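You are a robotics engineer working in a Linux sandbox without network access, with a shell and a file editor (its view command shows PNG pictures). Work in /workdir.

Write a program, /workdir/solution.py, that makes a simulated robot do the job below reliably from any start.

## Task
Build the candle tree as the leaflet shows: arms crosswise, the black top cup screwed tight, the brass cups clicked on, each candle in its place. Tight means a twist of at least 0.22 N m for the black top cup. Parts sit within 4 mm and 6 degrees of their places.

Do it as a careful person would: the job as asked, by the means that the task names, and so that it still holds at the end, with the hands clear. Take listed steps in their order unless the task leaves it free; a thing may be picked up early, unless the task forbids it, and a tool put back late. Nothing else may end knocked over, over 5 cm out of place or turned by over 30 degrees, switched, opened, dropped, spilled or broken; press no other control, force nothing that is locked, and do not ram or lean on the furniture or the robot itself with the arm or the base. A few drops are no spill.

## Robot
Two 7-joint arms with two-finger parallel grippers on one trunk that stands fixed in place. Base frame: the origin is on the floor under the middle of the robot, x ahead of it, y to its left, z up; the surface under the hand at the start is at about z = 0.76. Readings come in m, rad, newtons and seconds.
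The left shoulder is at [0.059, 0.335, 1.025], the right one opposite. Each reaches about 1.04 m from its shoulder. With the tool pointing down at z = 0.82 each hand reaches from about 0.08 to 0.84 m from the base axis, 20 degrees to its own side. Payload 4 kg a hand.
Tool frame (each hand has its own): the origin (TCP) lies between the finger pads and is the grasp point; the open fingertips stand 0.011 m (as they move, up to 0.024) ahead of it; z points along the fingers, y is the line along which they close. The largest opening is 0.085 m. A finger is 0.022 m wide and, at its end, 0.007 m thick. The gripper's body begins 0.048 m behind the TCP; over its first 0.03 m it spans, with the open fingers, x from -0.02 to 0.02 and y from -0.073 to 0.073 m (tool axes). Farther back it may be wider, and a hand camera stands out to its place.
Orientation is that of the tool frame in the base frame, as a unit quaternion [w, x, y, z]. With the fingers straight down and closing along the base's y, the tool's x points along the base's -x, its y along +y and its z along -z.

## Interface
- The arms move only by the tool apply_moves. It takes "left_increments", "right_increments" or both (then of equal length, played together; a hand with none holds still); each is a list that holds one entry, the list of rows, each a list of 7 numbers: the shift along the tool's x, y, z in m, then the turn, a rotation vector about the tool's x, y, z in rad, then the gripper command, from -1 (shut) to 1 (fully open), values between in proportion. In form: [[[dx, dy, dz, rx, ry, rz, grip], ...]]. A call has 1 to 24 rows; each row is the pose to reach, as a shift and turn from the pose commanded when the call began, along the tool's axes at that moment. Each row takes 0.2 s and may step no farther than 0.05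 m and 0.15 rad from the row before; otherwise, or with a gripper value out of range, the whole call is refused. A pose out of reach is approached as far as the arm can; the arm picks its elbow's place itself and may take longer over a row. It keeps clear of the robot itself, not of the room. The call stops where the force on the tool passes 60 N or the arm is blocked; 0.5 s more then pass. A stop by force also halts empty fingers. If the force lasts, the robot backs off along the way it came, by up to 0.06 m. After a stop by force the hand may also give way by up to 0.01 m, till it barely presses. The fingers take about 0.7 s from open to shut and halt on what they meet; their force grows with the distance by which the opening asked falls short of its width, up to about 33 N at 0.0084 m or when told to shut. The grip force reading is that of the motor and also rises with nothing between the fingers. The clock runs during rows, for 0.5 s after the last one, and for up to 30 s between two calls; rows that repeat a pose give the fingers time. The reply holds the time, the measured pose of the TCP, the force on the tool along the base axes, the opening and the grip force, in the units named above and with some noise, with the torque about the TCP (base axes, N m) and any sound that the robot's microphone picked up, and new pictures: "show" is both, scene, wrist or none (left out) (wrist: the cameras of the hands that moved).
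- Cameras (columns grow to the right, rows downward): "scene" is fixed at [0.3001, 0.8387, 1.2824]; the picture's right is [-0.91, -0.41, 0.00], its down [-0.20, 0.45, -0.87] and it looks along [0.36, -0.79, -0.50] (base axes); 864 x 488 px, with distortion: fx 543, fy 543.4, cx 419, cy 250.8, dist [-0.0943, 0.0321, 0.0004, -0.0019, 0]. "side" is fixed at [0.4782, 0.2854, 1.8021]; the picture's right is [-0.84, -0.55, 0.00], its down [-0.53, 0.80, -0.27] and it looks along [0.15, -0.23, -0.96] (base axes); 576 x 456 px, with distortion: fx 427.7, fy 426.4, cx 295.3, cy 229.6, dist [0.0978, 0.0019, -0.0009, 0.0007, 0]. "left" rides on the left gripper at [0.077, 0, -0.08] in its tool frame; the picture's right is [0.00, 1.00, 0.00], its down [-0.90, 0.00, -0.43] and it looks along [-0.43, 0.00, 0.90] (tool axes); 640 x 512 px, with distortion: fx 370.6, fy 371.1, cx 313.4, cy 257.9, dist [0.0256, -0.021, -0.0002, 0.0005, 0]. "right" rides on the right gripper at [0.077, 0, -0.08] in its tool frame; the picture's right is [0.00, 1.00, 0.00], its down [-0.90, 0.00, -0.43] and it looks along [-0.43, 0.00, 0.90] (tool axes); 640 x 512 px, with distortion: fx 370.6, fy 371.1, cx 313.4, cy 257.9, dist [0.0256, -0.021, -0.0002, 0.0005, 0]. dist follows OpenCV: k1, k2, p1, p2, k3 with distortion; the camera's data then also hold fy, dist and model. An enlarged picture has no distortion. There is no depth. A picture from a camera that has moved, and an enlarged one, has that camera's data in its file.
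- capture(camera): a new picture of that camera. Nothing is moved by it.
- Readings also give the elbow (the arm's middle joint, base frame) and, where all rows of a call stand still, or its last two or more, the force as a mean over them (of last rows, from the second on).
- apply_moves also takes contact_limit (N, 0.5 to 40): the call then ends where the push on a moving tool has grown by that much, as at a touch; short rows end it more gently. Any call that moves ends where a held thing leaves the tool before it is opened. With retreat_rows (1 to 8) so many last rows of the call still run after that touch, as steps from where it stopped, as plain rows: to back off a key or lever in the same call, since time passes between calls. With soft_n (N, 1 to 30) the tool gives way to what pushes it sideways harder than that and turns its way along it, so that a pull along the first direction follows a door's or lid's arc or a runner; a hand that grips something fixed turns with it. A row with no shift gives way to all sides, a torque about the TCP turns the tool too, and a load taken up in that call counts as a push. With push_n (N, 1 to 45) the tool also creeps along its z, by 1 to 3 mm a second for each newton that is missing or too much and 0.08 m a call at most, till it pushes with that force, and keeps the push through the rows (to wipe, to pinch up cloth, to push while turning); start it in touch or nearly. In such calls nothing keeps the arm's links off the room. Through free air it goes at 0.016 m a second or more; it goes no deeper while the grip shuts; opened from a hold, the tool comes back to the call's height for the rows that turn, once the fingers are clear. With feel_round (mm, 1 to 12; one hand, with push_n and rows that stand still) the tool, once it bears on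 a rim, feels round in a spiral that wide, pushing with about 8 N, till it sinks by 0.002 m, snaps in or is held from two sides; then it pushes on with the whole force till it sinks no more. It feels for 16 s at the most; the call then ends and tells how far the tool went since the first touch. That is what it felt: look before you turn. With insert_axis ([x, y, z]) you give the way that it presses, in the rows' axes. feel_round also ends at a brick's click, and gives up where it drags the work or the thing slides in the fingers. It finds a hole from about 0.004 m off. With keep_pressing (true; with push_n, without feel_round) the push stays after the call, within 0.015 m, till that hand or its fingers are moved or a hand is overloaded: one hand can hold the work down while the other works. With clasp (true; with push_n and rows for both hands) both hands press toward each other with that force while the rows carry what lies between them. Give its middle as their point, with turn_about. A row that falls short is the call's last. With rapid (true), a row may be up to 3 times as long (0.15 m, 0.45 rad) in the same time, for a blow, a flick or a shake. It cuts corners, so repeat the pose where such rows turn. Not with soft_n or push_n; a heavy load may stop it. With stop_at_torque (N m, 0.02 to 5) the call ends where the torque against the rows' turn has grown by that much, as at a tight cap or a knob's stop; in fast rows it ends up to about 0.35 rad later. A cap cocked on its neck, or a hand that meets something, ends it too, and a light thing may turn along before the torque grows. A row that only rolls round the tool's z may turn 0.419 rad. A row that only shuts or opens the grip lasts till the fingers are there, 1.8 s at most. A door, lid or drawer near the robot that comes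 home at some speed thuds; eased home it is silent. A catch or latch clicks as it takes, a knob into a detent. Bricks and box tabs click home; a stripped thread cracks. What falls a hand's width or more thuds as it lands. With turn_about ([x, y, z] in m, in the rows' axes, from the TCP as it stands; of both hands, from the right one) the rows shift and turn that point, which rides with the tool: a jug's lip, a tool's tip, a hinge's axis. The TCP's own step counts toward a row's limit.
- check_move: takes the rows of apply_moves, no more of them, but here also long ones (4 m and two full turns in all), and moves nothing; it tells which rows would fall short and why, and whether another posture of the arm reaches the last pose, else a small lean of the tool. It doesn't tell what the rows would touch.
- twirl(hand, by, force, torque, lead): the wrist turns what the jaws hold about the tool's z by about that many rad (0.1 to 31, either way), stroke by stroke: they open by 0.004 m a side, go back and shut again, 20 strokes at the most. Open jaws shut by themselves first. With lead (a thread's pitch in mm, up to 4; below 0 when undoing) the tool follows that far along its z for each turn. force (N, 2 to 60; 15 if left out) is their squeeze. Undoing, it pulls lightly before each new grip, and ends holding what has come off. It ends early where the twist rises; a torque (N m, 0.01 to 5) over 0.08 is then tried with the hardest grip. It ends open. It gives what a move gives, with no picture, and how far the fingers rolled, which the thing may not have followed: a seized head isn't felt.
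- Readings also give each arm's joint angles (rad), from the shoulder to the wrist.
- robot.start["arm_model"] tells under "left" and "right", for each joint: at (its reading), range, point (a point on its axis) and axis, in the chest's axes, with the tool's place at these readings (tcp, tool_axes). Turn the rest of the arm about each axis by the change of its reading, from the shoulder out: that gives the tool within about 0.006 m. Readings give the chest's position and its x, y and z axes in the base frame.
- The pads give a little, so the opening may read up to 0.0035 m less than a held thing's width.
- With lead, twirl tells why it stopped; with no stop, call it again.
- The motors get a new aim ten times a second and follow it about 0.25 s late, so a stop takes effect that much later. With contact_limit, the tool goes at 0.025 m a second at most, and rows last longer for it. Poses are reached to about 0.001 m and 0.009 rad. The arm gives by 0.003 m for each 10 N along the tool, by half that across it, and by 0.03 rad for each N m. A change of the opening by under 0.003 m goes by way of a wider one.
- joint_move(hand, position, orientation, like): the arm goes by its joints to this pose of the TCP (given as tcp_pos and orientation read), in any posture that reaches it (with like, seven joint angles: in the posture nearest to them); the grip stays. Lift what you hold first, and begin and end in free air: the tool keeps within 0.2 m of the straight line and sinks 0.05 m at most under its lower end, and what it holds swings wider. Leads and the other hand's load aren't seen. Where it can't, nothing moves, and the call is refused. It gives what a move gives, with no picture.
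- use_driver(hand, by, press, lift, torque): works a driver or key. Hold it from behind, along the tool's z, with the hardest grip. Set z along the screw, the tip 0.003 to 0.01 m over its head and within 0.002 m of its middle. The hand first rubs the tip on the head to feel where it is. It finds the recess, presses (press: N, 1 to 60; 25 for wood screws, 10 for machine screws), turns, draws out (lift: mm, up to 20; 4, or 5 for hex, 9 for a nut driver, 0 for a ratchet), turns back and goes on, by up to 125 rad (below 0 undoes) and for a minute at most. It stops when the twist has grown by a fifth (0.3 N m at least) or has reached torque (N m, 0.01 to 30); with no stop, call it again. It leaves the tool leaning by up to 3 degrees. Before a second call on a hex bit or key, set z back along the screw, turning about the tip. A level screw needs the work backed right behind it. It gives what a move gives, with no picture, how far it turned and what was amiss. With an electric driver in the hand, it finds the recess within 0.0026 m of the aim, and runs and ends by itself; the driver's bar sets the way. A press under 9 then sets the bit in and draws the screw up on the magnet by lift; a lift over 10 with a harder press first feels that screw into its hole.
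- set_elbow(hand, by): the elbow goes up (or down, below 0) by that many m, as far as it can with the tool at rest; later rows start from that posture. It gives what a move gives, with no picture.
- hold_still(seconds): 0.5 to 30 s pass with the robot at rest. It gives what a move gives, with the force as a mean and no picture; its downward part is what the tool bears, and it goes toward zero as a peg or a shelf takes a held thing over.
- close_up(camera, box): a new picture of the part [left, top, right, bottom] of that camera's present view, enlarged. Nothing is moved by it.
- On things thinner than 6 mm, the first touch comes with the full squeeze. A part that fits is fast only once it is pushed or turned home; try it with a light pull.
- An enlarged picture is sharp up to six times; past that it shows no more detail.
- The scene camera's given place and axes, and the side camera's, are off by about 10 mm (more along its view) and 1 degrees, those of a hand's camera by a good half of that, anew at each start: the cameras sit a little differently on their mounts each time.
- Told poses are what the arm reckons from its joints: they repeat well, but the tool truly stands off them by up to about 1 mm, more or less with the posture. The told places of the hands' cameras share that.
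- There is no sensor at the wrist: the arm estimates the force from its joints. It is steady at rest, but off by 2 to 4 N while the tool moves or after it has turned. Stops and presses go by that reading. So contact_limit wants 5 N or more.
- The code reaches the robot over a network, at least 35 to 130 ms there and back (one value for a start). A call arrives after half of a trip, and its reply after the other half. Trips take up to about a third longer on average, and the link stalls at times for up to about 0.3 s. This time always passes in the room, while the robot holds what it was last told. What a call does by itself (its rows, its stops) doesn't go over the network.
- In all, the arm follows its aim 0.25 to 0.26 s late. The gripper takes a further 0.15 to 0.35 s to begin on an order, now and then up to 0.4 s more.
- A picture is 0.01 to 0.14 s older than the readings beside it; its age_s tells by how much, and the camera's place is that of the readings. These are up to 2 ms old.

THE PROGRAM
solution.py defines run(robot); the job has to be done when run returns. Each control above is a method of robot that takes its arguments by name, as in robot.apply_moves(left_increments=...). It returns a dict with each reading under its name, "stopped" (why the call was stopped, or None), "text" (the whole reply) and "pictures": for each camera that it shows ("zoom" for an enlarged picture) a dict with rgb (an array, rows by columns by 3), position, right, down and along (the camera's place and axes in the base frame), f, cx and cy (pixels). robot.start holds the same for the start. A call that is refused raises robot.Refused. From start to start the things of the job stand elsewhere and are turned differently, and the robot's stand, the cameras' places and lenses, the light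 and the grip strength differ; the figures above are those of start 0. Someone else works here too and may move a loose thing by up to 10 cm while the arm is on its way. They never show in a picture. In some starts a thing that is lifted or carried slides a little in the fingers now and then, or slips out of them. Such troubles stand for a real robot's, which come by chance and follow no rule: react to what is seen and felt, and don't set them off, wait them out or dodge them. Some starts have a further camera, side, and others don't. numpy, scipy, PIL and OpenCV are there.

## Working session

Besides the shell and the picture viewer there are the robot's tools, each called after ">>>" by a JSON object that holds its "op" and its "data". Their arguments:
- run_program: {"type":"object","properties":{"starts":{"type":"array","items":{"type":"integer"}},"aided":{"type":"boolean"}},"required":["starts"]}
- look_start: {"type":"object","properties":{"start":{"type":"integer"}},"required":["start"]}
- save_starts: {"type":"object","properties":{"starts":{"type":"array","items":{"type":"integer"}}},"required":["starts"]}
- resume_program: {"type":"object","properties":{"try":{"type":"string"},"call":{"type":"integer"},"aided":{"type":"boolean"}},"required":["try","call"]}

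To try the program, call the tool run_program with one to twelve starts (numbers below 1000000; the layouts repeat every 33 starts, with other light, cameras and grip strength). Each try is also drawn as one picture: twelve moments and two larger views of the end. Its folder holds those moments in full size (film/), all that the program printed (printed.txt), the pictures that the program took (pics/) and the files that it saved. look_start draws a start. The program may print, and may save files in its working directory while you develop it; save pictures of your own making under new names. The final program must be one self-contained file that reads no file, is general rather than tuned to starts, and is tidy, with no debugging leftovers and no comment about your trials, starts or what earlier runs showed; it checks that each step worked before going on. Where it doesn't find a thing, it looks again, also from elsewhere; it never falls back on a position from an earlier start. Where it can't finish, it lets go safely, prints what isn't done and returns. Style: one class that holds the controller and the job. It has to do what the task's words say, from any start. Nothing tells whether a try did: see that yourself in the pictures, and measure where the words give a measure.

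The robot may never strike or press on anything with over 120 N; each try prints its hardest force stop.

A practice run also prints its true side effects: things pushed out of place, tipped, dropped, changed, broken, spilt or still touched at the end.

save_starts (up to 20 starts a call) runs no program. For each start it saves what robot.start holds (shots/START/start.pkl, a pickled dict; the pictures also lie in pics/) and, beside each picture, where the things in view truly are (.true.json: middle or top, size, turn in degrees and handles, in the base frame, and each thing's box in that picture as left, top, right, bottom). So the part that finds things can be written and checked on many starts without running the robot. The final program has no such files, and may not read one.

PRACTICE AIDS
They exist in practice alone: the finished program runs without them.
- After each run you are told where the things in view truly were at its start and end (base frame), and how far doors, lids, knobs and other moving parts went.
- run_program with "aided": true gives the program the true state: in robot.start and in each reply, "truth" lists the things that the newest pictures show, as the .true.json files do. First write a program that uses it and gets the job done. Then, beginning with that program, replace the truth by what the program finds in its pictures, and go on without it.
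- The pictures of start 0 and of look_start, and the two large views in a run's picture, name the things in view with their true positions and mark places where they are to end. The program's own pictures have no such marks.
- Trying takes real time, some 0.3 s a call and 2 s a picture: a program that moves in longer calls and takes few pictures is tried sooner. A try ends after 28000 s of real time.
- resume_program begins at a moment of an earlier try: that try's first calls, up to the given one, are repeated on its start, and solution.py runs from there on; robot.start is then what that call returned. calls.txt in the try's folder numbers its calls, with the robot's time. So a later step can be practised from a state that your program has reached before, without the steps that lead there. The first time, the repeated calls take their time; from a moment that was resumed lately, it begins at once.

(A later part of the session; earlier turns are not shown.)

>>> {"op": "run_program", "data": {"starts": [198,199,201,203,207,210,211,216,223,229,224,212], "aided": false}}

```text
start 198: the program ran to its end; ended at 1360 s after 836 calls; force stops 0; side effects: none; picture: runs/037_start198/film.png
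truly, at the start (base frame, m): candle tree base middle [0.708, 0.11, 0.831], turned -33.0 degrees; wide green bead middle [0.61, 0.356, 0.784], turned 110.0 degrees; round red bead middle [0.692, 0.387, 0.787], turned -6.0 degrees; slim white bead middle [0.783, 0.394, 0.782], turned -21.0 degrees; long wooden arm middle [0.696, 0.472, 0.776], turned 178.0 degrees; short wooden arm middle [0.554, 0.161, 0.769], turned 78.0 degrees; green taper candle middle [0.726, -0.075, 0.807], turned 49.0 degrees; green taper candle middle [0.67, 0.008, 0.77], turned 0.0 degrees; white taper candle middle [0.672, -0.196, 0.807], turned 75.0 degrees; white taper candle middle [0.801, 0.01, 0.77], turned 0.0 degrees; red taper candle middle [0.742, -0.116, 0.807], turned -167.0 degrees; black top cup middle [0.528, -0.228, 0.776], turned -99.0 degrees; brass candle cup middle [0.572, -0.118, 0.784], turned -132.0 degrees; brass candle cup middle [0.563, 0.043, 0.775], turned -19.0 degrees; brass candle cup middle [0.718, -0.311, 0.775], turned 102.0 degrees; brass candle cup middle [0.72, -0.198, 0.784], turned -90.0 degrees
truly, at the end (base frame, m): candle tree base middle [0.708, 0.11, 0.831], turned -33.0 degrees; wide green bead middle [0.709, 0.11, 0.797], turned 91.0 degrees; round red bead middle [0.708, 0.11, 0.84], turned -20.0 degrees; slim white bead middle [0.709, 0.109, 0.881], turned -50.0 degrees; long wooden arm middle [0.708, 0.11, 0.821], turned -124.0 degrees; short wooden arm middle [0.708, 0.11, 0.867], turned 146.0 degrees; green taper candle middle [0.654, 0.029, 0.872], turned 56.0 degrees; green taper candle middle [0.762, 0.192, 0.872], turned -155.0 degrees; white taper candle middle [0.758, 0.077, 0.918], turned 91.0 degrees; white taper candle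 middle [0.658, 0.143, 0.918], turned -96.0 degrees; red taper candle middle [0.709, 0.11, 0.944], turned 170.0 degrees; black top cup middle [0.708, 0.11, 0.909], turned 118.0 degrees; brass candle cup middle [0.762, 0.192, 0.837], turned -111.0 degrees; brass candle cup middle [0.758, 0.076, 0.883], turned -3.0 degrees; brass candle cup middle [0.659, 0.143, 0.883], turned 140.0 degrees; brass candle cup middle [0.654, 0.029, 0.837], turned -59.0 degrees
Setback: the long arm isn't where it was seen.
Setback: the left arm came to its limits.
The candle tree is built.

start 199: the program ran to its end; ended at 1483 s after 799 calls; force stops 0; side effects: none; picture: runs/037_start199/film.png
truly, at the start (base frame, m): candle tree base middle [0.747, 0.014, 0.831], turned -86.0 degrees; wide green bead middle [0.565, 0.071, 0.775], turned 124.0 degrees; round red bead middle [0.681, 0.13, 0.778], turned -71.0 degrees; slim white bead middle [0.537, 0.261, 0.772], turned 88.0 degrees; long wooden arm middle [0.735, 0.437, 0.775], turned 82.0 degrees; short wooden arm middle [0.684, 0.266, 0.784], turned -17.0 degrees; green taper candle middle [0.601, -0.227, 0.807], turned 7.0 degrees; green taper candle middle [0.684, -0.217, 0.807], turned 92.0 degrees; white taper candle middle [0.764, -0.263, 0.807], turned -146.0 degrees; white taper candle middle [0.667, -0.258, 0.807], turned -111.0 degrees; red taper candle middle [0.745, -0.213, 0.807], turned 25.0 degrees; black top cup middle [0.615, -0.058, 0.775], turned 163.0 degrees; brass candle cup middle [0.58, -0.148, 0.784], turned 96.0 degrees; brass candle cup middle [0.555, -0.32, 0.775], turned -52.0 degrees; brass candle cup middle [0.681, -0.122, 0.775], turned 37.0 degrees; brass candle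 cup middle [0.72, -0.336, 0.784], turned -74.0 degrees
truly, at the end (base frame, m): candle tree base middle [0.744, 0.013, 0.831], turned -92.0 degrees; wide green bead middle [0.745, 0.013, 0.797], turned 109.0 degrees; round red bead middle [0.745, 0.013, 0.84], turned -89.0 degrees; slim white bead middle [0.745, 0.013, 0.881], turned -167.0 degrees; long wooden arm middle [0.745, 0.013, 0.821], turned -93.0 degrees; short wooden arm middle [0.745, 0.013, 0.867], turned -3.0 degrees; green taper candle middle [0.608, -0.299, 0.807], turned 4.0 degrees; green taper candle middle [0.684, -0.217, 0.807], turned 92.0 degrees; white taper candle middle [0.609, -0.423, 0.798], turned -147.0 degrees; white taper candle middle [0.706, -0.479, 0.798], turned -161.0 degrees; red taper candle middle [0.745, -0.213, 0.807], turned 25.0 degrees; black top cup middle [0.744, 0.013, 0.909], turned 118.0 degrees; brass candle cup middle [0.749, 0.111, 0.837], turned 131.0 degrees; brass candle cup middle [0.685, 0.017, 0.883], turned -21.0 degrees; brass candle cup middle [0.74, -0.085, 0.837], turned 69.0 degrees; brass candle cup middle [0.609, 0.343, 0.784], turned -6.0 degrees
Setback: the short arm isn't where it was seen.
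Not fitted: brass cup, green candle, green candle, white candle, white candle, red candle.

start 201: the program ran to its end; ended at 1022 s after 625 calls; force stops 0; side effects: none; picture: runs/037_start201/film.png
truly, at the start (base frame, m): candle tree base middle [0.721, 0.211, 0.831], turned 98.0 degrees; wide green bead middle [0.666, 0.359, 0.784], turned 1.0 degrees; round red bead middle [0.613, 0.587, 0.778], turned -44.0 degrees; slim white bead middle [0.756, 0.371, 0.782], turned -73.0 degrees; long wooden arm middle [0.541, 0.352, 0.769], turned 92.0 degrees; short wooden arm middle [0.713, 0.446, 0.786], turned 2.0 degrees; green taper candle middle [0.661, -0.229, 0.77], turned 163.0 degrees; green taper candle middle [0.6, -0.237, 0.77], turned -4.0 degrees; white taper candle middle [0.616, -0.117, 0.807], turned -158.0 degrees; white taper candle middle [0.625, 0.06, 0.77], turned -179.0 degrees; red taper candle middle [0.738, -0.156, 0.807], turned -169.0 degrees; black top cup middle [0.738, -0.093, 0.784], turned 89.0 degrees; brass candle cup middle [0.577, 0.008, 0.784], turned -118.0 degrees; brass candle cup middle [0.688, -0.257, 0.775], turned 171.0 degrees; brass candle cup middle [0.557, 0.138, 0.775], turned 98.0 degrees; brass candle cup middle [0.544, -0.088, 0.775], turned 130.0 degrees
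truly, at the end (base frame, m): candle tree base middle [0.718, 0.208, 0.831], turned 90.0 degrees; wide green bead middle [0.718, 0.208, 0.797], turned -23.0 degrees; round red bead middle [0.718, 0.208, 0.84], turned -77.0 degrees; slim white bead middle [0.717, 0.209, 0.881], turned -95.0 degrees; long wooden arm middle [0.718, 0.208, 0.821], turned -89.0 degrees; short wooden arm middle [0.718, 0.208, 0.867], turned 0.0 degrees; green taper candle middle [0.719, 0.11, 0.872], turned -25.0 degrees; green taper candle middle [0.717, 0.306, 0.872], turned 76.0 degrees; white taper candle middle [0.778, 0.208, 0.918], turned -133.0 degrees; white taper candle middle [0.658, 0.208, 0.918], turned -173.0 degrees; red taper candle middle [0.717, 0.208, 0.944], turned -145.0 degrees; black top cup middle [0.718, 0.208, 0.909], turned 87.0 degrees; brass candle cup middle [0.778, 0.208, 0.883], turned -92.0 degrees; brass candle cup middle [0.658, 0.208, 0.883], turned -116.0 degrees; brass candle cup middle [0.717, 0.306, 0.837], turned 120.0 degrees; brass candle cup middle [0.719, 0.11, 0.837], turned 153.0 degrees
Setback: the brass cup isn't where it was seen.
The candle tree is built.

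start 203: the program ran to its end; ended at 935 s after 611 calls; force stops 0; side effects: none; picture: runs/037_start203/film.png
truly, at the start (base frame, m): candle tree base middle [0.714, -0.027, 0.831], turned -93.0 degrees; wide green bead middle [0.659, 0.364, 0.775], turned 140.0 degrees; round red bead middle [0.548, 0.27, 0.778], turned 129.0 degrees; slim white bead middle [0.747, 0.211, 0.782], turned 46.0 degrees; long wooden arm middle [0.733, 0.28, 0.786], turned -3.0 degrees; short wooden arm middle [0.601, 0.121, 0.778], turned -141.0 degrees; green taper candle middle [0.646, -0.361, 0.807], turned -71.0 degrees; green taper candle middle [0.716, -0.202, 0.807], turned 165.0 degrees; white taper candle middle [0.793, -0.176, 0.798], turned -124.0 degrees; white taper candle middle [0.727, -0.281, 0.807], turned -145.0 degrees; red taper candle middle [0.76, -0.226, 0.807], turned -18.0 degrees; black top cup middle [0.665, -0.29, 0.784], turned -90.0 degrees; brass candle cup middle [0.583, 0.015, 0.775], turned -21.0 degrees; brass candle cup middle [0.569, -0.332, 0.784], turned -69.0 degrees; brass candle cup middle [0.719, -0.462, 0.775], turned -88.0 degrees; brass candle cup middle [0.583, -0.076, 0.775], turned -126.0 degrees
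truly, at the end (base frame, m): candle tree base middle [0.715, -0.032, 0.831], turned -105.0 degrees; wide green bead middle [0.716, -0.033, 0.797], turned 120.0 degrees; round red bead middle [0.715, -0.033, 0.84], turned 122.0 degrees; slim white bead middle [0.716, -0.033, 0.881], turned 18.0 degrees; long wooden arm middle [0.715, -0.033, 0.821], turned -105.0 degrees; short wooden arm middle [0.716, -0.033, 0.867], turned 164.0 degrees; green taper candle middle [0.742, 0.062, 0.872], turned -39.0 degrees; green taper candle middle [0.69, -0.127, 0.872], turned 158.0 degrees; white taper candle middle [0.657, -0.017, 0.918], turned -104.0 degrees; white taper candle middle [0.773, -0.048, 0.918], turned -139.0 degrees; red taper candle middle [0.716, -0.032, 0.944], turned 3.0 degrees; black top cup middle [0.715, -0.032, 0.909], turned -127.0 degrees; brass candle cup middle [0.773, -0.049, 0.883], turned -40.0 degrees; brass candle cup middle [0.69, -0.127, 0.837], turned -44.0 degrees; brass candle cup middle [0.658, -0.017, 0.883], turned -93.0 degrees; brass candle cup middle [0.741, 0.062, 0.837], turned -146.0 degrees
The candle tree is built.

start 207: the program ran to its end; ended at 1118 s after 690 calls; force stops 0; side effects: none; picture: runs/037_start207/film.png
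truly, at the start (base frame, m): candle tree base middle [0.721, 0.019, 0.831], turned -88.0 degrees; wide green bead middle [0.696, -0.096, 0.775], turned 13.0 degrees; round red bead middle [0.575, 0.047, 0.778], turned -70.0 degrees; slim white bead middle [0.756, 0.225, 0.782], turned 95.0 degrees; long wooden arm middle [0.692, 0.421, 0.773], turned -15.0 degrees; short wooden arm middle [0.756, 0.152, 0.769], turned 165.0 degrees; green taper candle middle [0.748, -0.128, 0.798], turned 2.0 degrees; green taper candle middle [0.756, -0.216, 0.807], turned 139.0 degrees; white taper candle middle [0.594, -0.191, 0.807], turned 79.0 degrees; white taper candle middle [0.706, -0.214, 0.807], turned -81.0 degrees; red taper candle middle [0.665, -0.178, 0.807], turned 12.0 degrees; black top cup middle [0.525, -0.212, 0.775], turned 105.0 degrees; brass candle cup middle [0.553, -0.279, 0.778], turned -7.0 degrees; brass candle cup middle [0.582, -0.059, 0.775], turned 150.0 degrees; brass candle cup middle [0.642, -0.303, 0.784], turned 109.0 degrees; brass candle cup middle [0.717, -0.386, 0.775], turned -138.0 degrees
truly, at the end (base frame, m): candle tree base middle [0.715, 0.017, 0.831], turned -98.0 degrees; wide green bead middle [0.714, 0.017, 0.797], turned 37.0 degrees; round red bead middle [0.716, 0.016, 0.84], turned -67.0 degrees; slim white bead middle [0.715, 0.017, 0.881], turned 62.0 degrees; long wooden arm middle [0.715, 0.017, 0.821], turned -9.0 degrees; short wooden arm middle [0.715, 0.017, 0.867], turned 81.0 degrees; green taper candle middle [0.619, 0.032, 0.872], turned -5.0 degrees; green taper candle middle [0.812, 0.002, 0.872], turned 161.0 degrees; white taper candle middle [0.725, 0.076, 0.918], turned 118.0 degrees; white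 taper candle middle [0.706, -0.042, 0.918], turned -66.0 degrees; red taper candle middle [0.715, 0.016, 0.944], turned 23.0 degrees; black top cup middle [0.715, 0.017, 0.909], turned 88.0 degrees; brass candle cup middle [0.619, 0.032, 0.837], turned 0.0 degrees; brass candle cup middle [0.724, 0.076, 0.883], turned 80.0 degrees; brass candle cup middle [0.706, -0.043, 0.883], turned 125.0 degrees; brass candle cup middle [0.812, 0.002, 0.837], turned -89.0 degrees
Setback: the short arm isn't where it was seen.
The candle tree is built.

start 210: the program ran to its end; ended at 1084 s after 709 calls; force stops 0; side effects: none; picture: runs/037_start210/film.png
truly, at the start (base frame, m): candle tree base middle [0.739, 0.095, 0.831], turned 1.0 degrees; wide green bead middle [0.616, 0.079, 0.775], turned -120.0 degrees; round red bead middle [0.763, 0.277, 0.787], turned 35.0 degrees; slim white bead middle [0.782, 0.371, 0.782], turned -114.0 degrees; long wooden arm middle [0.724, 0.532, 0.774], turned 128.0 degrees; short wooden arm middle [0.628, 0.239, 0.769], turned 173.0 degrees; green taper candle middle [0.736, -0.149, 0.807], turned -150.0 degrees; green taper candle middle [0.666, -0.086, 0.807], turned 71.0 degrees; white taper candle middle [0.67, -0.133, 0.807], turned -151.0 degrees; white taper candle middle [0.673, -0.214, 0.807], turned 151.0 degrees; red taper candle middle [0.82, 0.009, 0.77], turned -1.0 degrees; black top cup middle [0.62, -0.299, 0.775], turned -96.0 degrees; brass candle cup middle [0.552, -0.135, 0.777], turned 139.0 degrees; brass candle cup middle [0.592, 0.002, 0.775], turned -9.0 degrees; brass candle cup middle [0.664, -0.015, 0.775], turned -88.0 degrees; brass candle cup middle [0.71, -0.325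, 0.775], turned -12.0 degrees
truly, at the end (base frame, m): candle tree base middle [0.731, 0.089, 0.831], turned -11.0 degrees; wide green bead middle [0.731, 0.089, 0.797], turned -112.0 degrees; round red bead middle [0.731, 0.088, 0.84], turned 8.0 degrees; slim white bead middle [0.731, 0.088, 0.881], turned -145.0 degrees; long wooden arm middle [0.731, 0.088, 0.821], turned 78.0 degrees; short wooden arm middle [0.731, 0.089, 0.867], turned 168.0 degrees; green taper candle middle [0.711, -0.007, 0.872], turned -146.0 degrees; green taper candle middle [0.751, 0.184, 0.872], turned 108.0 degrees; white taper candle middle [0.79, 0.077, 0.918], turned -126.0 degrees; white taper candle middle [0.672, 0.101, 0.918], turned 167.0 degrees; red taper candle middle [0.731, 0.089, 0.944], turned -31.0 degrees; black top cup middle [0.731, 0.089, 0.909], turned -109.0 degrees; brass candle cup middle [0.79, 0.077, 0.883], turned 153.0 degrees; brass candle cup middle [0.751, 0.184, 0.837], turned 21.0 degrees; brass candle cup middle [0.672, 0.101, 0.883], turned -62.0 degrees; brass candle cup middle [0.711, -0.007, 0.837], turned 5.0 degrees
Setback: the left arm came to its limits.
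The candle tree is built.

start 211: the program ran to its end; ended at 938 s after 617 calls; force stops 0; side effects: none; picture: runs/037_start211/film.png
truly, at the start (base frame, m): candle tree base middle [0.731, 0.121, 0.831], turned 178.0 degrees; wide green bead middle [0.623, 0.281, 0.784], turned 169.0 degrees; round red bead middle [0.68, 0.011, 0.778], turned 8.0 degrees; slim white bead middle [0.711, 0.304, 0.782], turned 133.0 degrees; long wooden arm middle [0.729, 0.507, 0.769], turned -6.0 degrees; short wooden arm middle [0.75, 0.397, 0.786], turned -12.0 degrees; green taper candle middle [0.696, -0.069, 0.807], turned -171.0 degrees; green taper candle middle [0.609, -0.135, 0.807], turned 11.0 degrees; white taper candle middle [0.629, -0.026, 0.798], turned 2.0 degrees; white taper candle middle [0.877, -0.06, 0.77], turned 90.0 degrees; red taper candle middle [0.746, -0.126, 0.807], turned -22.0 degrees; black top cup middle [0.55, -0.012, 0.775], turned 178.0 degrees; brass candle cup middle [0.685, -0.299, 0.775], turned -11.0 degrees; brass candle cup middle [0.576, -0.283, 0.775], turned 90.0 degrees; brass candle cup middle [0.603, 0.072, 0.775], turned -75.0 degrees; brass candle cup middle [0.551, -0.187, 0.777], turned -11.0 degrees
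truly, at the end (base frame, m): candle tree base middle [0.724, 0.117, 0.831], turned 167.0 degrees; wide green bead middle [0.724, 0.116, 0.797], turned 138.0 degrees; round red bead middle [0.724, 0.117, 0.84], turned -23.0 degrees; slim white bead middle [0.724, 0.117, 0.881], turned 158.0 degrees; long wooden arm middle [0.724, 0.116, 0.821], turned -103.0 degrees; short wooden arm middle [0.724, 0.117, 0.867], turned -14.0 degrees; green taper candle middle [0.702, 0.021, 0.872], turned -169.0 degrees; green taper candle middle [0.747, 0.211, 0.872], turned 34.0 degrees; white taper candle middle [0.783, 0.102, 0.918], turned 29.0 degrees; white taper candle middle [0.666, 0.131, 0.918], turned 89.0 degrees; red taper candle middle [0.724, 0.116, 0.944], turned -3.0 degrees; black top cup middle [0.724, 0.117, 0.909], turned 154.0 degrees; brass candle cup middle [0.701, 0.021, 0.837], turned 27.0 degrees; brass candle cup middle [0.666, 0.131, 0.883], turned 128.0 degrees; brass candle cup middle [0.746, 0.212, 0.837], turned -112.0 degrees; brass candle cup middle [0.782, 0.103, 0.883], turned -11.0 degrees
The candle tree is built.

start 216: the program ran to its end; ended at 921 s after 611 calls; force stops 0; side effects: none; picture: runs/037_start216/film.png
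truly, at the start (base frame, m): candle tree base middle [0.745, 0.115, 0.831], turned -90.0 degrees; wide green bead middle [0.607, 0.027, 0.775], turned 13.0 degrees; round red bead middle [0.573, 0.094, 0.778], turned 88.0 degrees; slim white bead middle [0.627, 0.294, 0.782], turned -176.0 degrees; long wooden arm middle [0.734, 0.315, 0.782], turned 83.0 degrees; short wooden arm middle [0.744, 0.52, 0.769], turned -7.0 degrees; green taper candle middle [0.734, -0.145, 0.807], turned -150.0 degrees; green taper candle middle [0.598, -0.081, 0.807], turned -155.0 degrees; white taper candle middle [0.812, -0.025, 0.798], turned 19.0 degrees; white taper candle middle [0.644, -0.137, 0.807], turned -163.0 degrees; red taper candle middle [0.669, -0.199, 0.807], turned -36.0 degrees; black top cup middle [0.682, -0.082, 0.784], turned -87.0 degrees; brass candle cup middle [0.678, 0.004, 0.775], turned -117.0 degrees; brass candle cup middle [0.743, -0.009, 0.775], turned 90.0 degrees; brass candle cup middle [0.617, 0.168, 0.775], turned 173.0 degrees; brass candle cup middle [0.737, -0.209, 0.784], turned -125.0 degrees
truly, at the end (base frame, m): candle tree base middle [0.735, 0.11, 0.831], turned -105.0 degrees; wide green bead middle [0.735, 0.11, 0.797], turned -12.0 degrees; round red bead middle [0.734, 0.11, 0.84], turned 70.0 degrees; slim white bead middle [0.734, 0.109, 0.881], turned 169.0 degrees; long wooden arm middle [0.735, 0.11, 0.821], turned -105.0 degrees; short wooden arm middle [0.734, 0.11, 0.867], turned -15.0 degrees; green taper candle middle [0.709, 0.016, 0.872], turned -143.0 degrees; green taper candle middle [0.76, 0.204, 0.872], turned -128.0 degrees; white taper candle middle [0.677, 0.125, 0.918], turned 16.0 degrees; white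 taper candle middle [0.792, 0.095, 0.918], turned -145.0 degrees; red taper candle middle [0.735, 0.11, 0.944], turned -23.0 degrees; black top cup middle [0.735, 0.11, 0.909], turned -36.0 degrees; brass candle cup middle [0.792, 0.094, 0.883], turned -159.0 degrees; brass candle cup middle [0.677, 0.126, 0.883], turned 99.0 degrees; brass candle cup middle [0.76, 0.205, 0.837], turned -164.0 degrees; brass candle cup middle [0.709, 0.016, 0.837], turned -114.0 degrees
The candle tree is built.

start 223: the program ran to its end; ended at 1056 s after 716 calls; force stops 0; side effects: none; picture: runs/037_start223/film.png
truly, at the start (base frame, m): candle tree base middle [0.719, -0.062, 0.831], turned -101.0 degrees; wide green bead middle [0.76, 0.069, 0.775], turned -168.0 degrees; round red bead middle [0.565, -0.073, 0.778], turned 104.0 degrees; slim white bead middle [0.627, 0.2, 0.782], turned -6.0 degrees; long wooden arm middle [0.59, 0.359, 0.775], turned 166.0 degrees; short wooden arm middle [0.566, 0.146, 0.774], turned -76.0 degrees; green taper candle middle [0.67, -0.211, 0.807], turned 176.0 degrees; green taper candle middle [0.795, -0.362, 0.811], turned -90.0 degrees; white taper candle middle [0.591, -0.237, 0.807], turned 52.0 degrees; white taper candle middle [0.644, -0.308, 0.807], turned 147.0 degrees; red taper candle middle [0.846, -0.151, 0.77], turned -5.0 degrees; black top cup middle [0.534, -0.285, 0.775], turned 131.0 degrees; brass candle cup middle [0.675, -0.443, 0.775], turned -59.0 degrees; brass candle cup middle [0.578, -0.146, 0.775], turned -38.0 degrees; brass candle cup middle [0.733, -0.263, 0.784], turned 43.0 degrees; brass candle cup middle [0.746, -0.372, 0.784], turned -8.0 degrees
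truly, at the end (base frame, m): candle tree base middle [0.72, -0.066, 0.831], turned -106.0 degrees; wide green bead middle [0.72, -0.066, 0.797], turned -171.0 degrees; round red bead middle [0.721, -0.066, 0.84], turned 97.0 degrees; slim white bead middle [0.719, -0.066, 0.881], turned -40.0 degrees; long wooden arm middle [0.72, -0.066, 0.821], turned 164.0 degrees; short wooden arm middle [0.72, -0.066, 0.867], turned -107.0 degrees; green taper candle middle [0.627, -0.037, 0.872], turned -168.0 degrees; green taper candle middle [0.813, -0.094, 0.872], turned -36.0 degrees; white taper candle middle [0.737, -0.009, 0.918], turned 61.0 degrees; white taper candle middle [0.703, -0.123, 0.918], turned 162.0 degrees; red taper candle middle [0.72, -0.066, 0.944], turned -87.0 degrees; black top cup middle [0.72, -0.066, 0.909], turned 103.0 degrees; brass candle cup middle [0.814, -0.094, 0.837], turned -1.0 degrees; brass candle cup middle [0.737, -0.008, 0.883], turned -97.0 degrees; brass candle cup middle [0.626, -0.038, 0.837], turned 73.0 degrees; brass candle cup middle [0.702, -0.123, 0.883], turned -5.0 degrees
The candle tree is built.

start 229: the program ran to its end; ended at 891 s after 578 calls; force stops 0; side effects: none; picture: runs/037_start229/film.png
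truly, at the start (base frame, m): candle tree base middle [0.731, 0.106, 0.831], turned -93.0 degrees; wide green bead middle [0.611, 0.355, 0.784], turned -1.0 degrees; round red bead middle [0.517, 0.269, 0.778], turned -108.0 degrees; slim white bead middle [0.711, 0.339, 0.782], turned -1.0 degrees; long wooden arm middle [0.759, 0.527, 0.77], turned -165.0 degrees; short wooden arm middle [0.679, 0.404, 0.785], turned -1.0 degrees; green taper candle middle [0.604, -0.114, 0.807], turned -141.0 degrees; green taper candle middle [0.635, -0.044, 0.807], turned 52.0 degrees; white taper candle middle [0.671, -0.091, 0.807], turned -61.0 degrees; white taper candle middle [0.742, -0.127, 0.807], turned 170.0 degrees; red taper candle middle [0.766, -0.058, 0.807], turned 14.0 degrees; black top cup middle [0.703, -0.301, 0.775], turned 36.0 degrees; brass candle cup middle [0.568, -0.055, 0.784], turned 105.0 degrees; brass candle cup middle [0.596, 0.009, 0.775], turned 4.0 degrees; brass candle cup middle [0.589, 0.115, 0.775], turned -10.0 degrees; brass candle cup middle [0.661, -0.176, 0.784], turned 19.0 degrees
truly, at the end (base frame, m): candle tree base middle [0.732, 0.105, 0.831], turned -100.0 degrees; wide green bead middle [0.732, 0.105, 0.797], turned -61.0 degrees; round red bead middle [0.732, 0.105, 0.84], turned -80.0 degrees; slim white bead middle [0.731, 0.105, 0.881], turned -53.0 degrees; long wooden arm middle [0.732, 0.105, 0.821], turned 80.0 degrees; short wooden arm middle [0.732, 0.105, 0.867], turned -10.0 degrees; green taper candle middle [0.714, 0.009, 0.872], turned -129.0 degrees; green taper candle middle [0.75, 0.202, 0.872], turned 74.0 degrees; white taper candle middle [0.673, 0.116, 0.918], turned -39.0 degrees; white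 taper candle middle [0.791, 0.095, 0.918], turned 157.0 degrees; red taper candle middle [0.732, 0.106, 0.944], turned 21.0 degrees; black top cup middle [0.732, 0.105, 0.909], turned 17.0 degrees; brass candle cup middle [0.791, 0.095, 0.883], turned 126.0 degrees; brass candle cup middle [0.75, 0.201, 0.837], turned 46.0 degrees; brass candle cup middle [0.714, 0.009, 0.837], turned -18.0 degrees; brass candle cup middle [0.673, 0.116, 0.883], turned -20.0 degrees
The candle tree is built.

start 224: the program ran to its end; ended at 1517 s after 842 calls; force stops 0; side effects: none; picture: runs/037_start224/film.png
truly, at the start (base frame, m): candle tree base middle [0.482, -0.005, 0.831], turned 9.0 degrees; wide green bead middle [0.391, 0.263, 0.775], turned 142.0 degrees; round red bead middle [0.481, 0.118, 0.778], turned -111.0 degrees; slim white bead middle [0.401, 0.2, 0.772], turned -94.0 degrees; long wooden arm middle [0.571, 0.408, 0.773], turned 13.0 degrees; short wooden arm middle [0.563, 0.22, 0.778], turned 77.0 degrees; green taper candle middle [0.608, -0.195, 0.807], turned -159.0 degrees; green taper candle middle [0.571, -0.1, 0.77], turned 175.0 degrees; white taper candle middle [0.509, -0.297, 0.807], turned 154.0 degrees; white taper candle middle [0.367, -0.191, 0.77], turned -90.0 degrees; red taper candle middle [0.645, -0.24, 0.811], turned -90.0 degrees; black top cup middle [0.521, -0.396, 0.775], turned 47.0 degrees; brass candle cup middle [0.419, -0.384, 0.775], turned -8.0 degrees; brass candle cup middle [0.47, -0.156, 0.784], turned -47.0 degrees; brass candle cup middle [0.606, -0.086, 0.775], turned -100.0 degrees; brass candle cup middle [0.533, -0.206, 0.784], turned 92.0 degrees
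truly, at the end (base frame, m): candle tree base middle [0.477, -0.006, 0.831], turned -6.0 degrees; wide green bead middle [0.478, -0.006, 0.797], turned 130.0 degrees; round red bead middle [0.478, -0.006, 0.84], turned -153.0 degrees; slim white bead middle [0.478, -0.007, 0.881], turned -126.0 degrees; long wooden arm middle [0.478, -0.006, 0.821], turned -7.0 degrees; short wooden arm middle [0.478, -0.006, 0.867], turned 83.0 degrees; green taper candle middle [0.574, -0.018, 0.872], turned -135.0 degrees; green taper candle middle [0.382, 0.005, 0.873], turned 47.0 degrees; white taper candle middle [0.485, 0.053, 0.918], turned -178.0 degrees; white taper candle middle [0.471, -0.065, 0.918], turned -135.0 degrees; red taper candle middle [0.478, -0.006, 0.944], turned -66.0 degrees; black top cup middle [0.477, -0.006, 0.909], turned 24.0 degrees; brass candle cup middle [0.485, 0.053, 0.883], turned -1.0 degrees; brass candle cup middle [0.575, -0.018, 0.837], turned -33.0 degrees; brass candle cup middle [0.381, 0.005, 0.838], turned 174.0 degrees; brass candle cup middle [0.47, -0.066, 0.883], turned -172.0 degrees
Setback: the short arm slipped out of the fingers.
Setback: the hand met something over the white candle.
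Setback: the green candle didn't stay in its place.
The candle tree is built.

start 212: the program ran to its end; ended at 1156 s after 690 calls; force stops 0; side effects: none; picture: runs/037_start212/film.png
truly, at the start (base frame, m): candle tree base middle [0.577, 0.19, 0.831], turned -16.0 degrees; wide green bead middle [0.505, 0.423, 0.78], turned 9.0 degrees; round red bead middle [0.693, 0.588, 0.778], turned 95.0 degrees; slim white bead middle [0.808, 0.315, 0.772], turned 53.0 degrees; long wooden arm middle [0.647, 0.489, 0.786], turned 3.0 degrees; short wooden arm middle [0.65, 0.434, 0.786], turned 3.0 degrees; green taper candle middle [0.676, -0.18, 0.807], turned -85.0 degrees; green taper candle middle [0.603, -0.085, 0.807], turned 141.0 degrees; white taper candle middle [0.824, 0.024, 0.77], turned 91.0 degrees; white taper candle middle [0.745, -0.126, 0.811], turned -90.0 degrees; red taper candle middle [0.745, -0.09, 0.811], turned -90.0 degrees; black top cup middle [0.671, -0.286, 0.775], turned -176.0 degrees; brass candle cup middle [0.54, -0.076, 0.784], turned 178.0 degrees; brass candle cup middle [0.553, 0.054, 0.775], turned 76.0 degrees; brass candle cup middle [0.711, 0.06, 0.775], turned -65.0 degrees; brass candle cup middle [0.501, -0.21, 0.775], turned 126.0 degrees
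truly, at the end (base frame, m): candle tree base middle [0.574, 0.189, 0.831], turned -29.0 degrees; wide green bead middle [0.574, 0.189, 0.797], turned -23.0 degrees; round red bead middle [0.574, 0.188, 0.84], turned 17.0 degrees; slim white bead middle [0.574, 0.19, 0.881], turned -77.0 degrees; long wooden arm middle [0.574, 0.189, 0.821], turned -30.0 degrees; short wooden arm middle [0.574, 0.189, 0.867], turned -121.0 degrees; green taper candle middle [0.489, 0.238, 0.872], turned -53.0 degrees; green taper candle middle [0.659, 0.141, 0.872], turned 163.0 degrees; white taper candle middle [0.545, 0.138, 0.918], turned 74.0 degrees; white taper candle middle [0.605, 0.241, 0.918], turned -103.0 degrees; red taper candle middle [0.574, 0.189, 0.944], turned -71.0 degrees; black top cup middle [0.574, 0.189, 0.909], turned 170.0 degrees; brass candle cup middle [0.489, 0.238, 0.837], turned -146.0 degrees; brass candle cup middle [0.544, 0.138, 0.883], turned 67.0 degrees; brass candle cup middle [0.659, 0.141, 0.837], turned -36.0 degrees; brass candle cup middle [0.605, 0.241, 0.883], turned 115.0 degrees
Setback: the black top cup isn't where it was seen.
The candle tree is built.
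```

View /workdir/runs/037_start199/film.png

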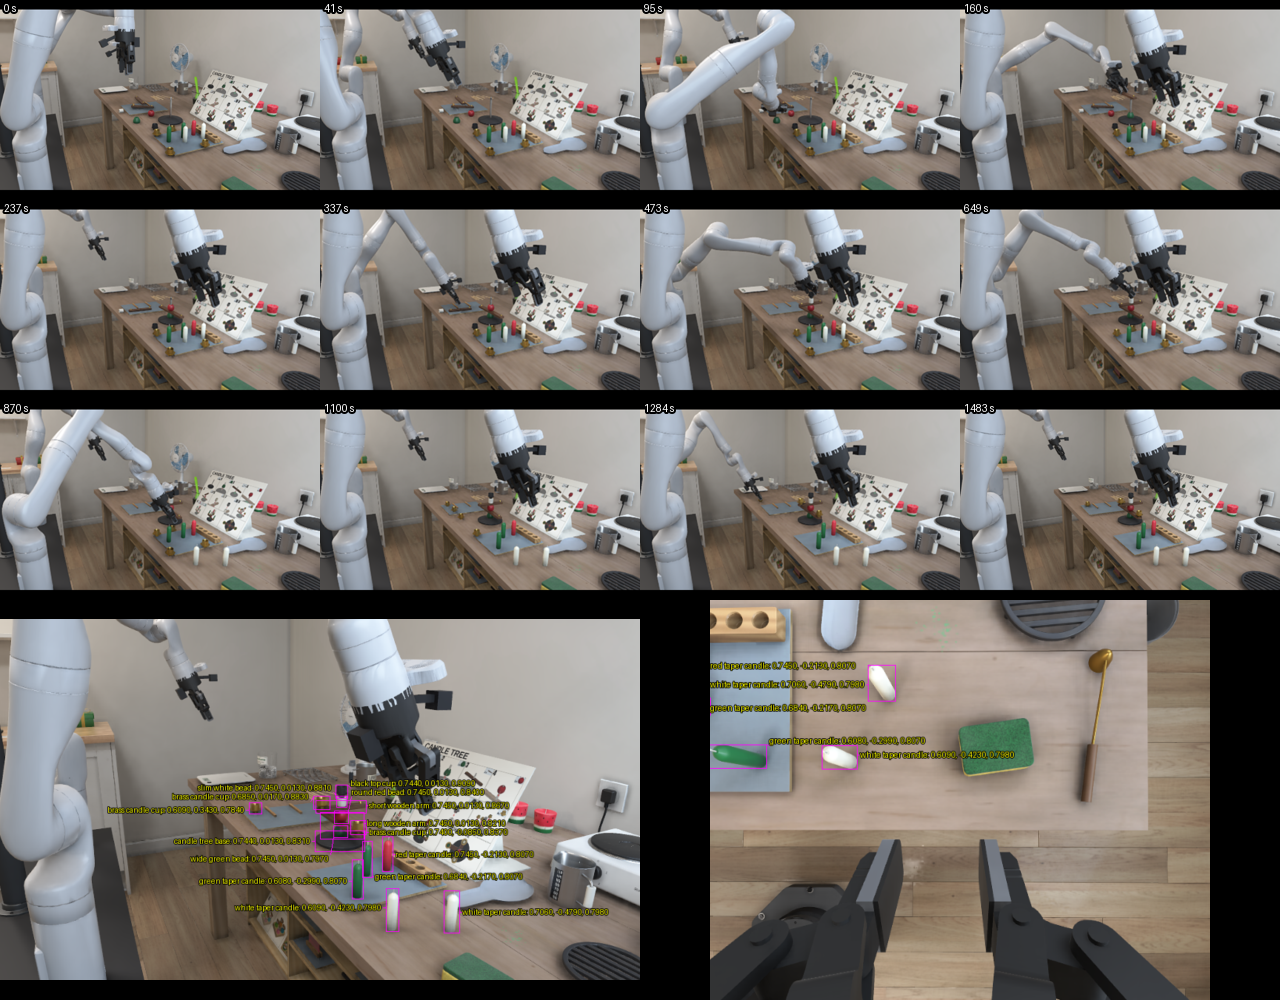

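```bash
cd /workdir && ls runs/037_start199 && wc -l runs/037_start199/calls.txt && sed -n 380,560p runs/037_start199/calls.txt | cut -c1-160
```

```text
calls.txt
film
film.png
pics
printed.txt
solution.py
799 runs/037_start199/calls.txt
380 666.5 s apply_moves
381 667.5 s apply_moves
382 668.4 s apply_moves
383 669.4 s apply_moves
384 670.3 s apply_moves
385 671.3 s apply_moves
386 672.4 s apply_moves
387 672.6 s capture
388 673.9 s apply_moves
389 674.2 s capture
390 675.4 s apply_moves
391 675.7 s capture
392 676.9 s apply_moves
393 677.2 s capture
394 678.5 s apply_moves
395 678.7 s capture
396 680.0 s apply_moves
397 680.2 s capture
398 681.5 s apply_moves
399 681.7 s capture
400 682.8 s apply_moves
401 684.3 s apply_moves
402 687.7 s apply_moves
403 688.7 s apply_moves
404 688.7 s close_up
405 690.5 s apply_moves
406 691.5 s apply_moves
407 692.4 s apply_moves
408 693.4 s apply_moves
409 694.3 s apply_moves
410 695.3 s apply_moves
411 696.2 s apply_moves
412 697.2 s apply_moves
413 698.3 s apply_moves
414 698.6 s capture
415 699.8 s apply_moves
416 700.0 s capture
417 701.2 s apply_moves
418 701.5 s capture
419 702.8 s apply_moves
420 703.0 s capture
421 704.2 s apply_moves
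422 704.4 s capture
423 705.8 s apply_moves
424 706.0 s capture
425 707.2 s apply_moves
426 707.5 s capture
427 708.5 s apply_moves
428 710.1 s apply_moves
429 713.5 s apply_moves
430 714.4 s apply_moves
431 714.5 s close_up
432 716.3 s apply_moves
433 717.3 s apply_moves
434 718.2 s apply_moves
435 719.2 s apply_moves
436 720.1 s apply_moves
437 721.1 s apply_moves
438 722.0 s apply_moves
439 723.0 s apply_moves
440 724.1 s apply_moves
441 724.4 s capture
442 725.6 s apply_moves
443 725.9 s capture
444 727.1 s apply_moves
445 727.4 s capture
446 728.6 s apply_moves
447 728.9 s capture
448 730.1 s apply_moves
449 730.4 s capture
450 731.6 s apply_moves
451 731.8 s capture
452 733.1 s apply_moves
453 733.3 s capture
454 734.4 s apply_moves
455 735.9 s apply_moves
456 739.5 s apply_moves
457 740.4 s apply_moves
458 740.4 s close_up
459 741.7 s apply_moves
460 767.0 s apply_moves
461 770.2 s apply_moves
462 775.2 s apply_moves
463 775.2 s close_up
464 778.4 s apply_moves
465 778.4 s close_up
466 781.5 s apply_moves
467 781.5 s close_up
468 782.4 s check_move
469 786.0 s apply_moves
470 786.0 s close_up
471 789.3 s apply_moves
472 789.3 s close_up
473 790.3 s apply_moves
474 791.9 s apply_moves
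475 795.3 s apply_moves
476 795.4 s close_up
477 796.4 s apply_moves
478 798.6 s apply_moves
479 800.1 s apply_moves
480 801.5 s apply_moves
481 824.6 s check_move
482 829.0 s apply_moves
483 829.0 s close_up
484 832.2 s apply_moves
485 832.3 s close_up
486 833.3 s apply_moves
487 834.9 s apply_moves
488 838.5 s apply_moves
489 838.5 s close_up
490 839.5 s apply_moves
491 841.7 s apply_moves
492 843.2 s apply_moves
493 844.6 s apply_moves
494 865.3 s check_move
495 870.3 s apply_moves
496 870.3 s close_up
497 872.9 s apply_moves
498 873.0 s close_up
499 874.0 s apply_moves
500 875.6 s apply_moves
501 880.2 s apply_moves
502 880.2 s close_up
503 881.3 s apply_moves
504 883.4 s apply_moves
505 885.0 s apply_moves
506 886.1 s apply_moves
507 909.8 s check_move
508 913.0 s apply_moves
509 916.2 s apply_moves
510 916.2 s close_up
511 918.8 s apply_moves
512 918.8 s close_up
513 919.9 s apply_moves
514 921.6 s apply_moves
515 926.6 s apply_moves
516 926.7 s close_up
517 927.7 s apply_moves
518 929.9 s apply_moves
519 931.6 s apply_moves
520 932.8 s apply_moves
521 958.5 s check_move
522 961.6 s apply_moves
523 961.6 s close_up
524 964.2 s apply_moves
525 964.2 s close_up
526 965.3 s apply_moves
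527 967.1 s apply_moves
528 970.3 s apply_moves
529 970.3 s close_up
530 971.4 s apply_moves
531 973.5 s apply_moves
532 975.3 s apply_moves
533 976.5 s apply_moves
534 1001.6 s check_move
535 1005.0 s apply_moves
536 1008.2 s apply_moves
537 1008.2 s close_up
538 1010.8 s apply_moves
539 1010.9 s close_up
540 1011.9 s apply_moves
541 1013.7 s apply_moves
542 1018.5 s apply_moves
543 1018.6 s close_up
544 1019.6 s apply_moves
545 1021.7 s apply_moves
546 1023.3 s apply_moves
547 1024.5 s apply_moves
548 1049.5 s check_move
549 1053.9 s apply_moves
550 1054.0 s close_up
551 1057.6 s apply_moves
552 1057.7 s close_up
553 1058.7 s apply_moves
554 1060.4 s apply_moves
555 1063.4 s apply_moves
556 1063.5 s close_up
557 1064.5 s apply_moves
558 1066.4 s apply_moves
559 1068.0 s apply_moves
560 1069.6 s apply_moves
```

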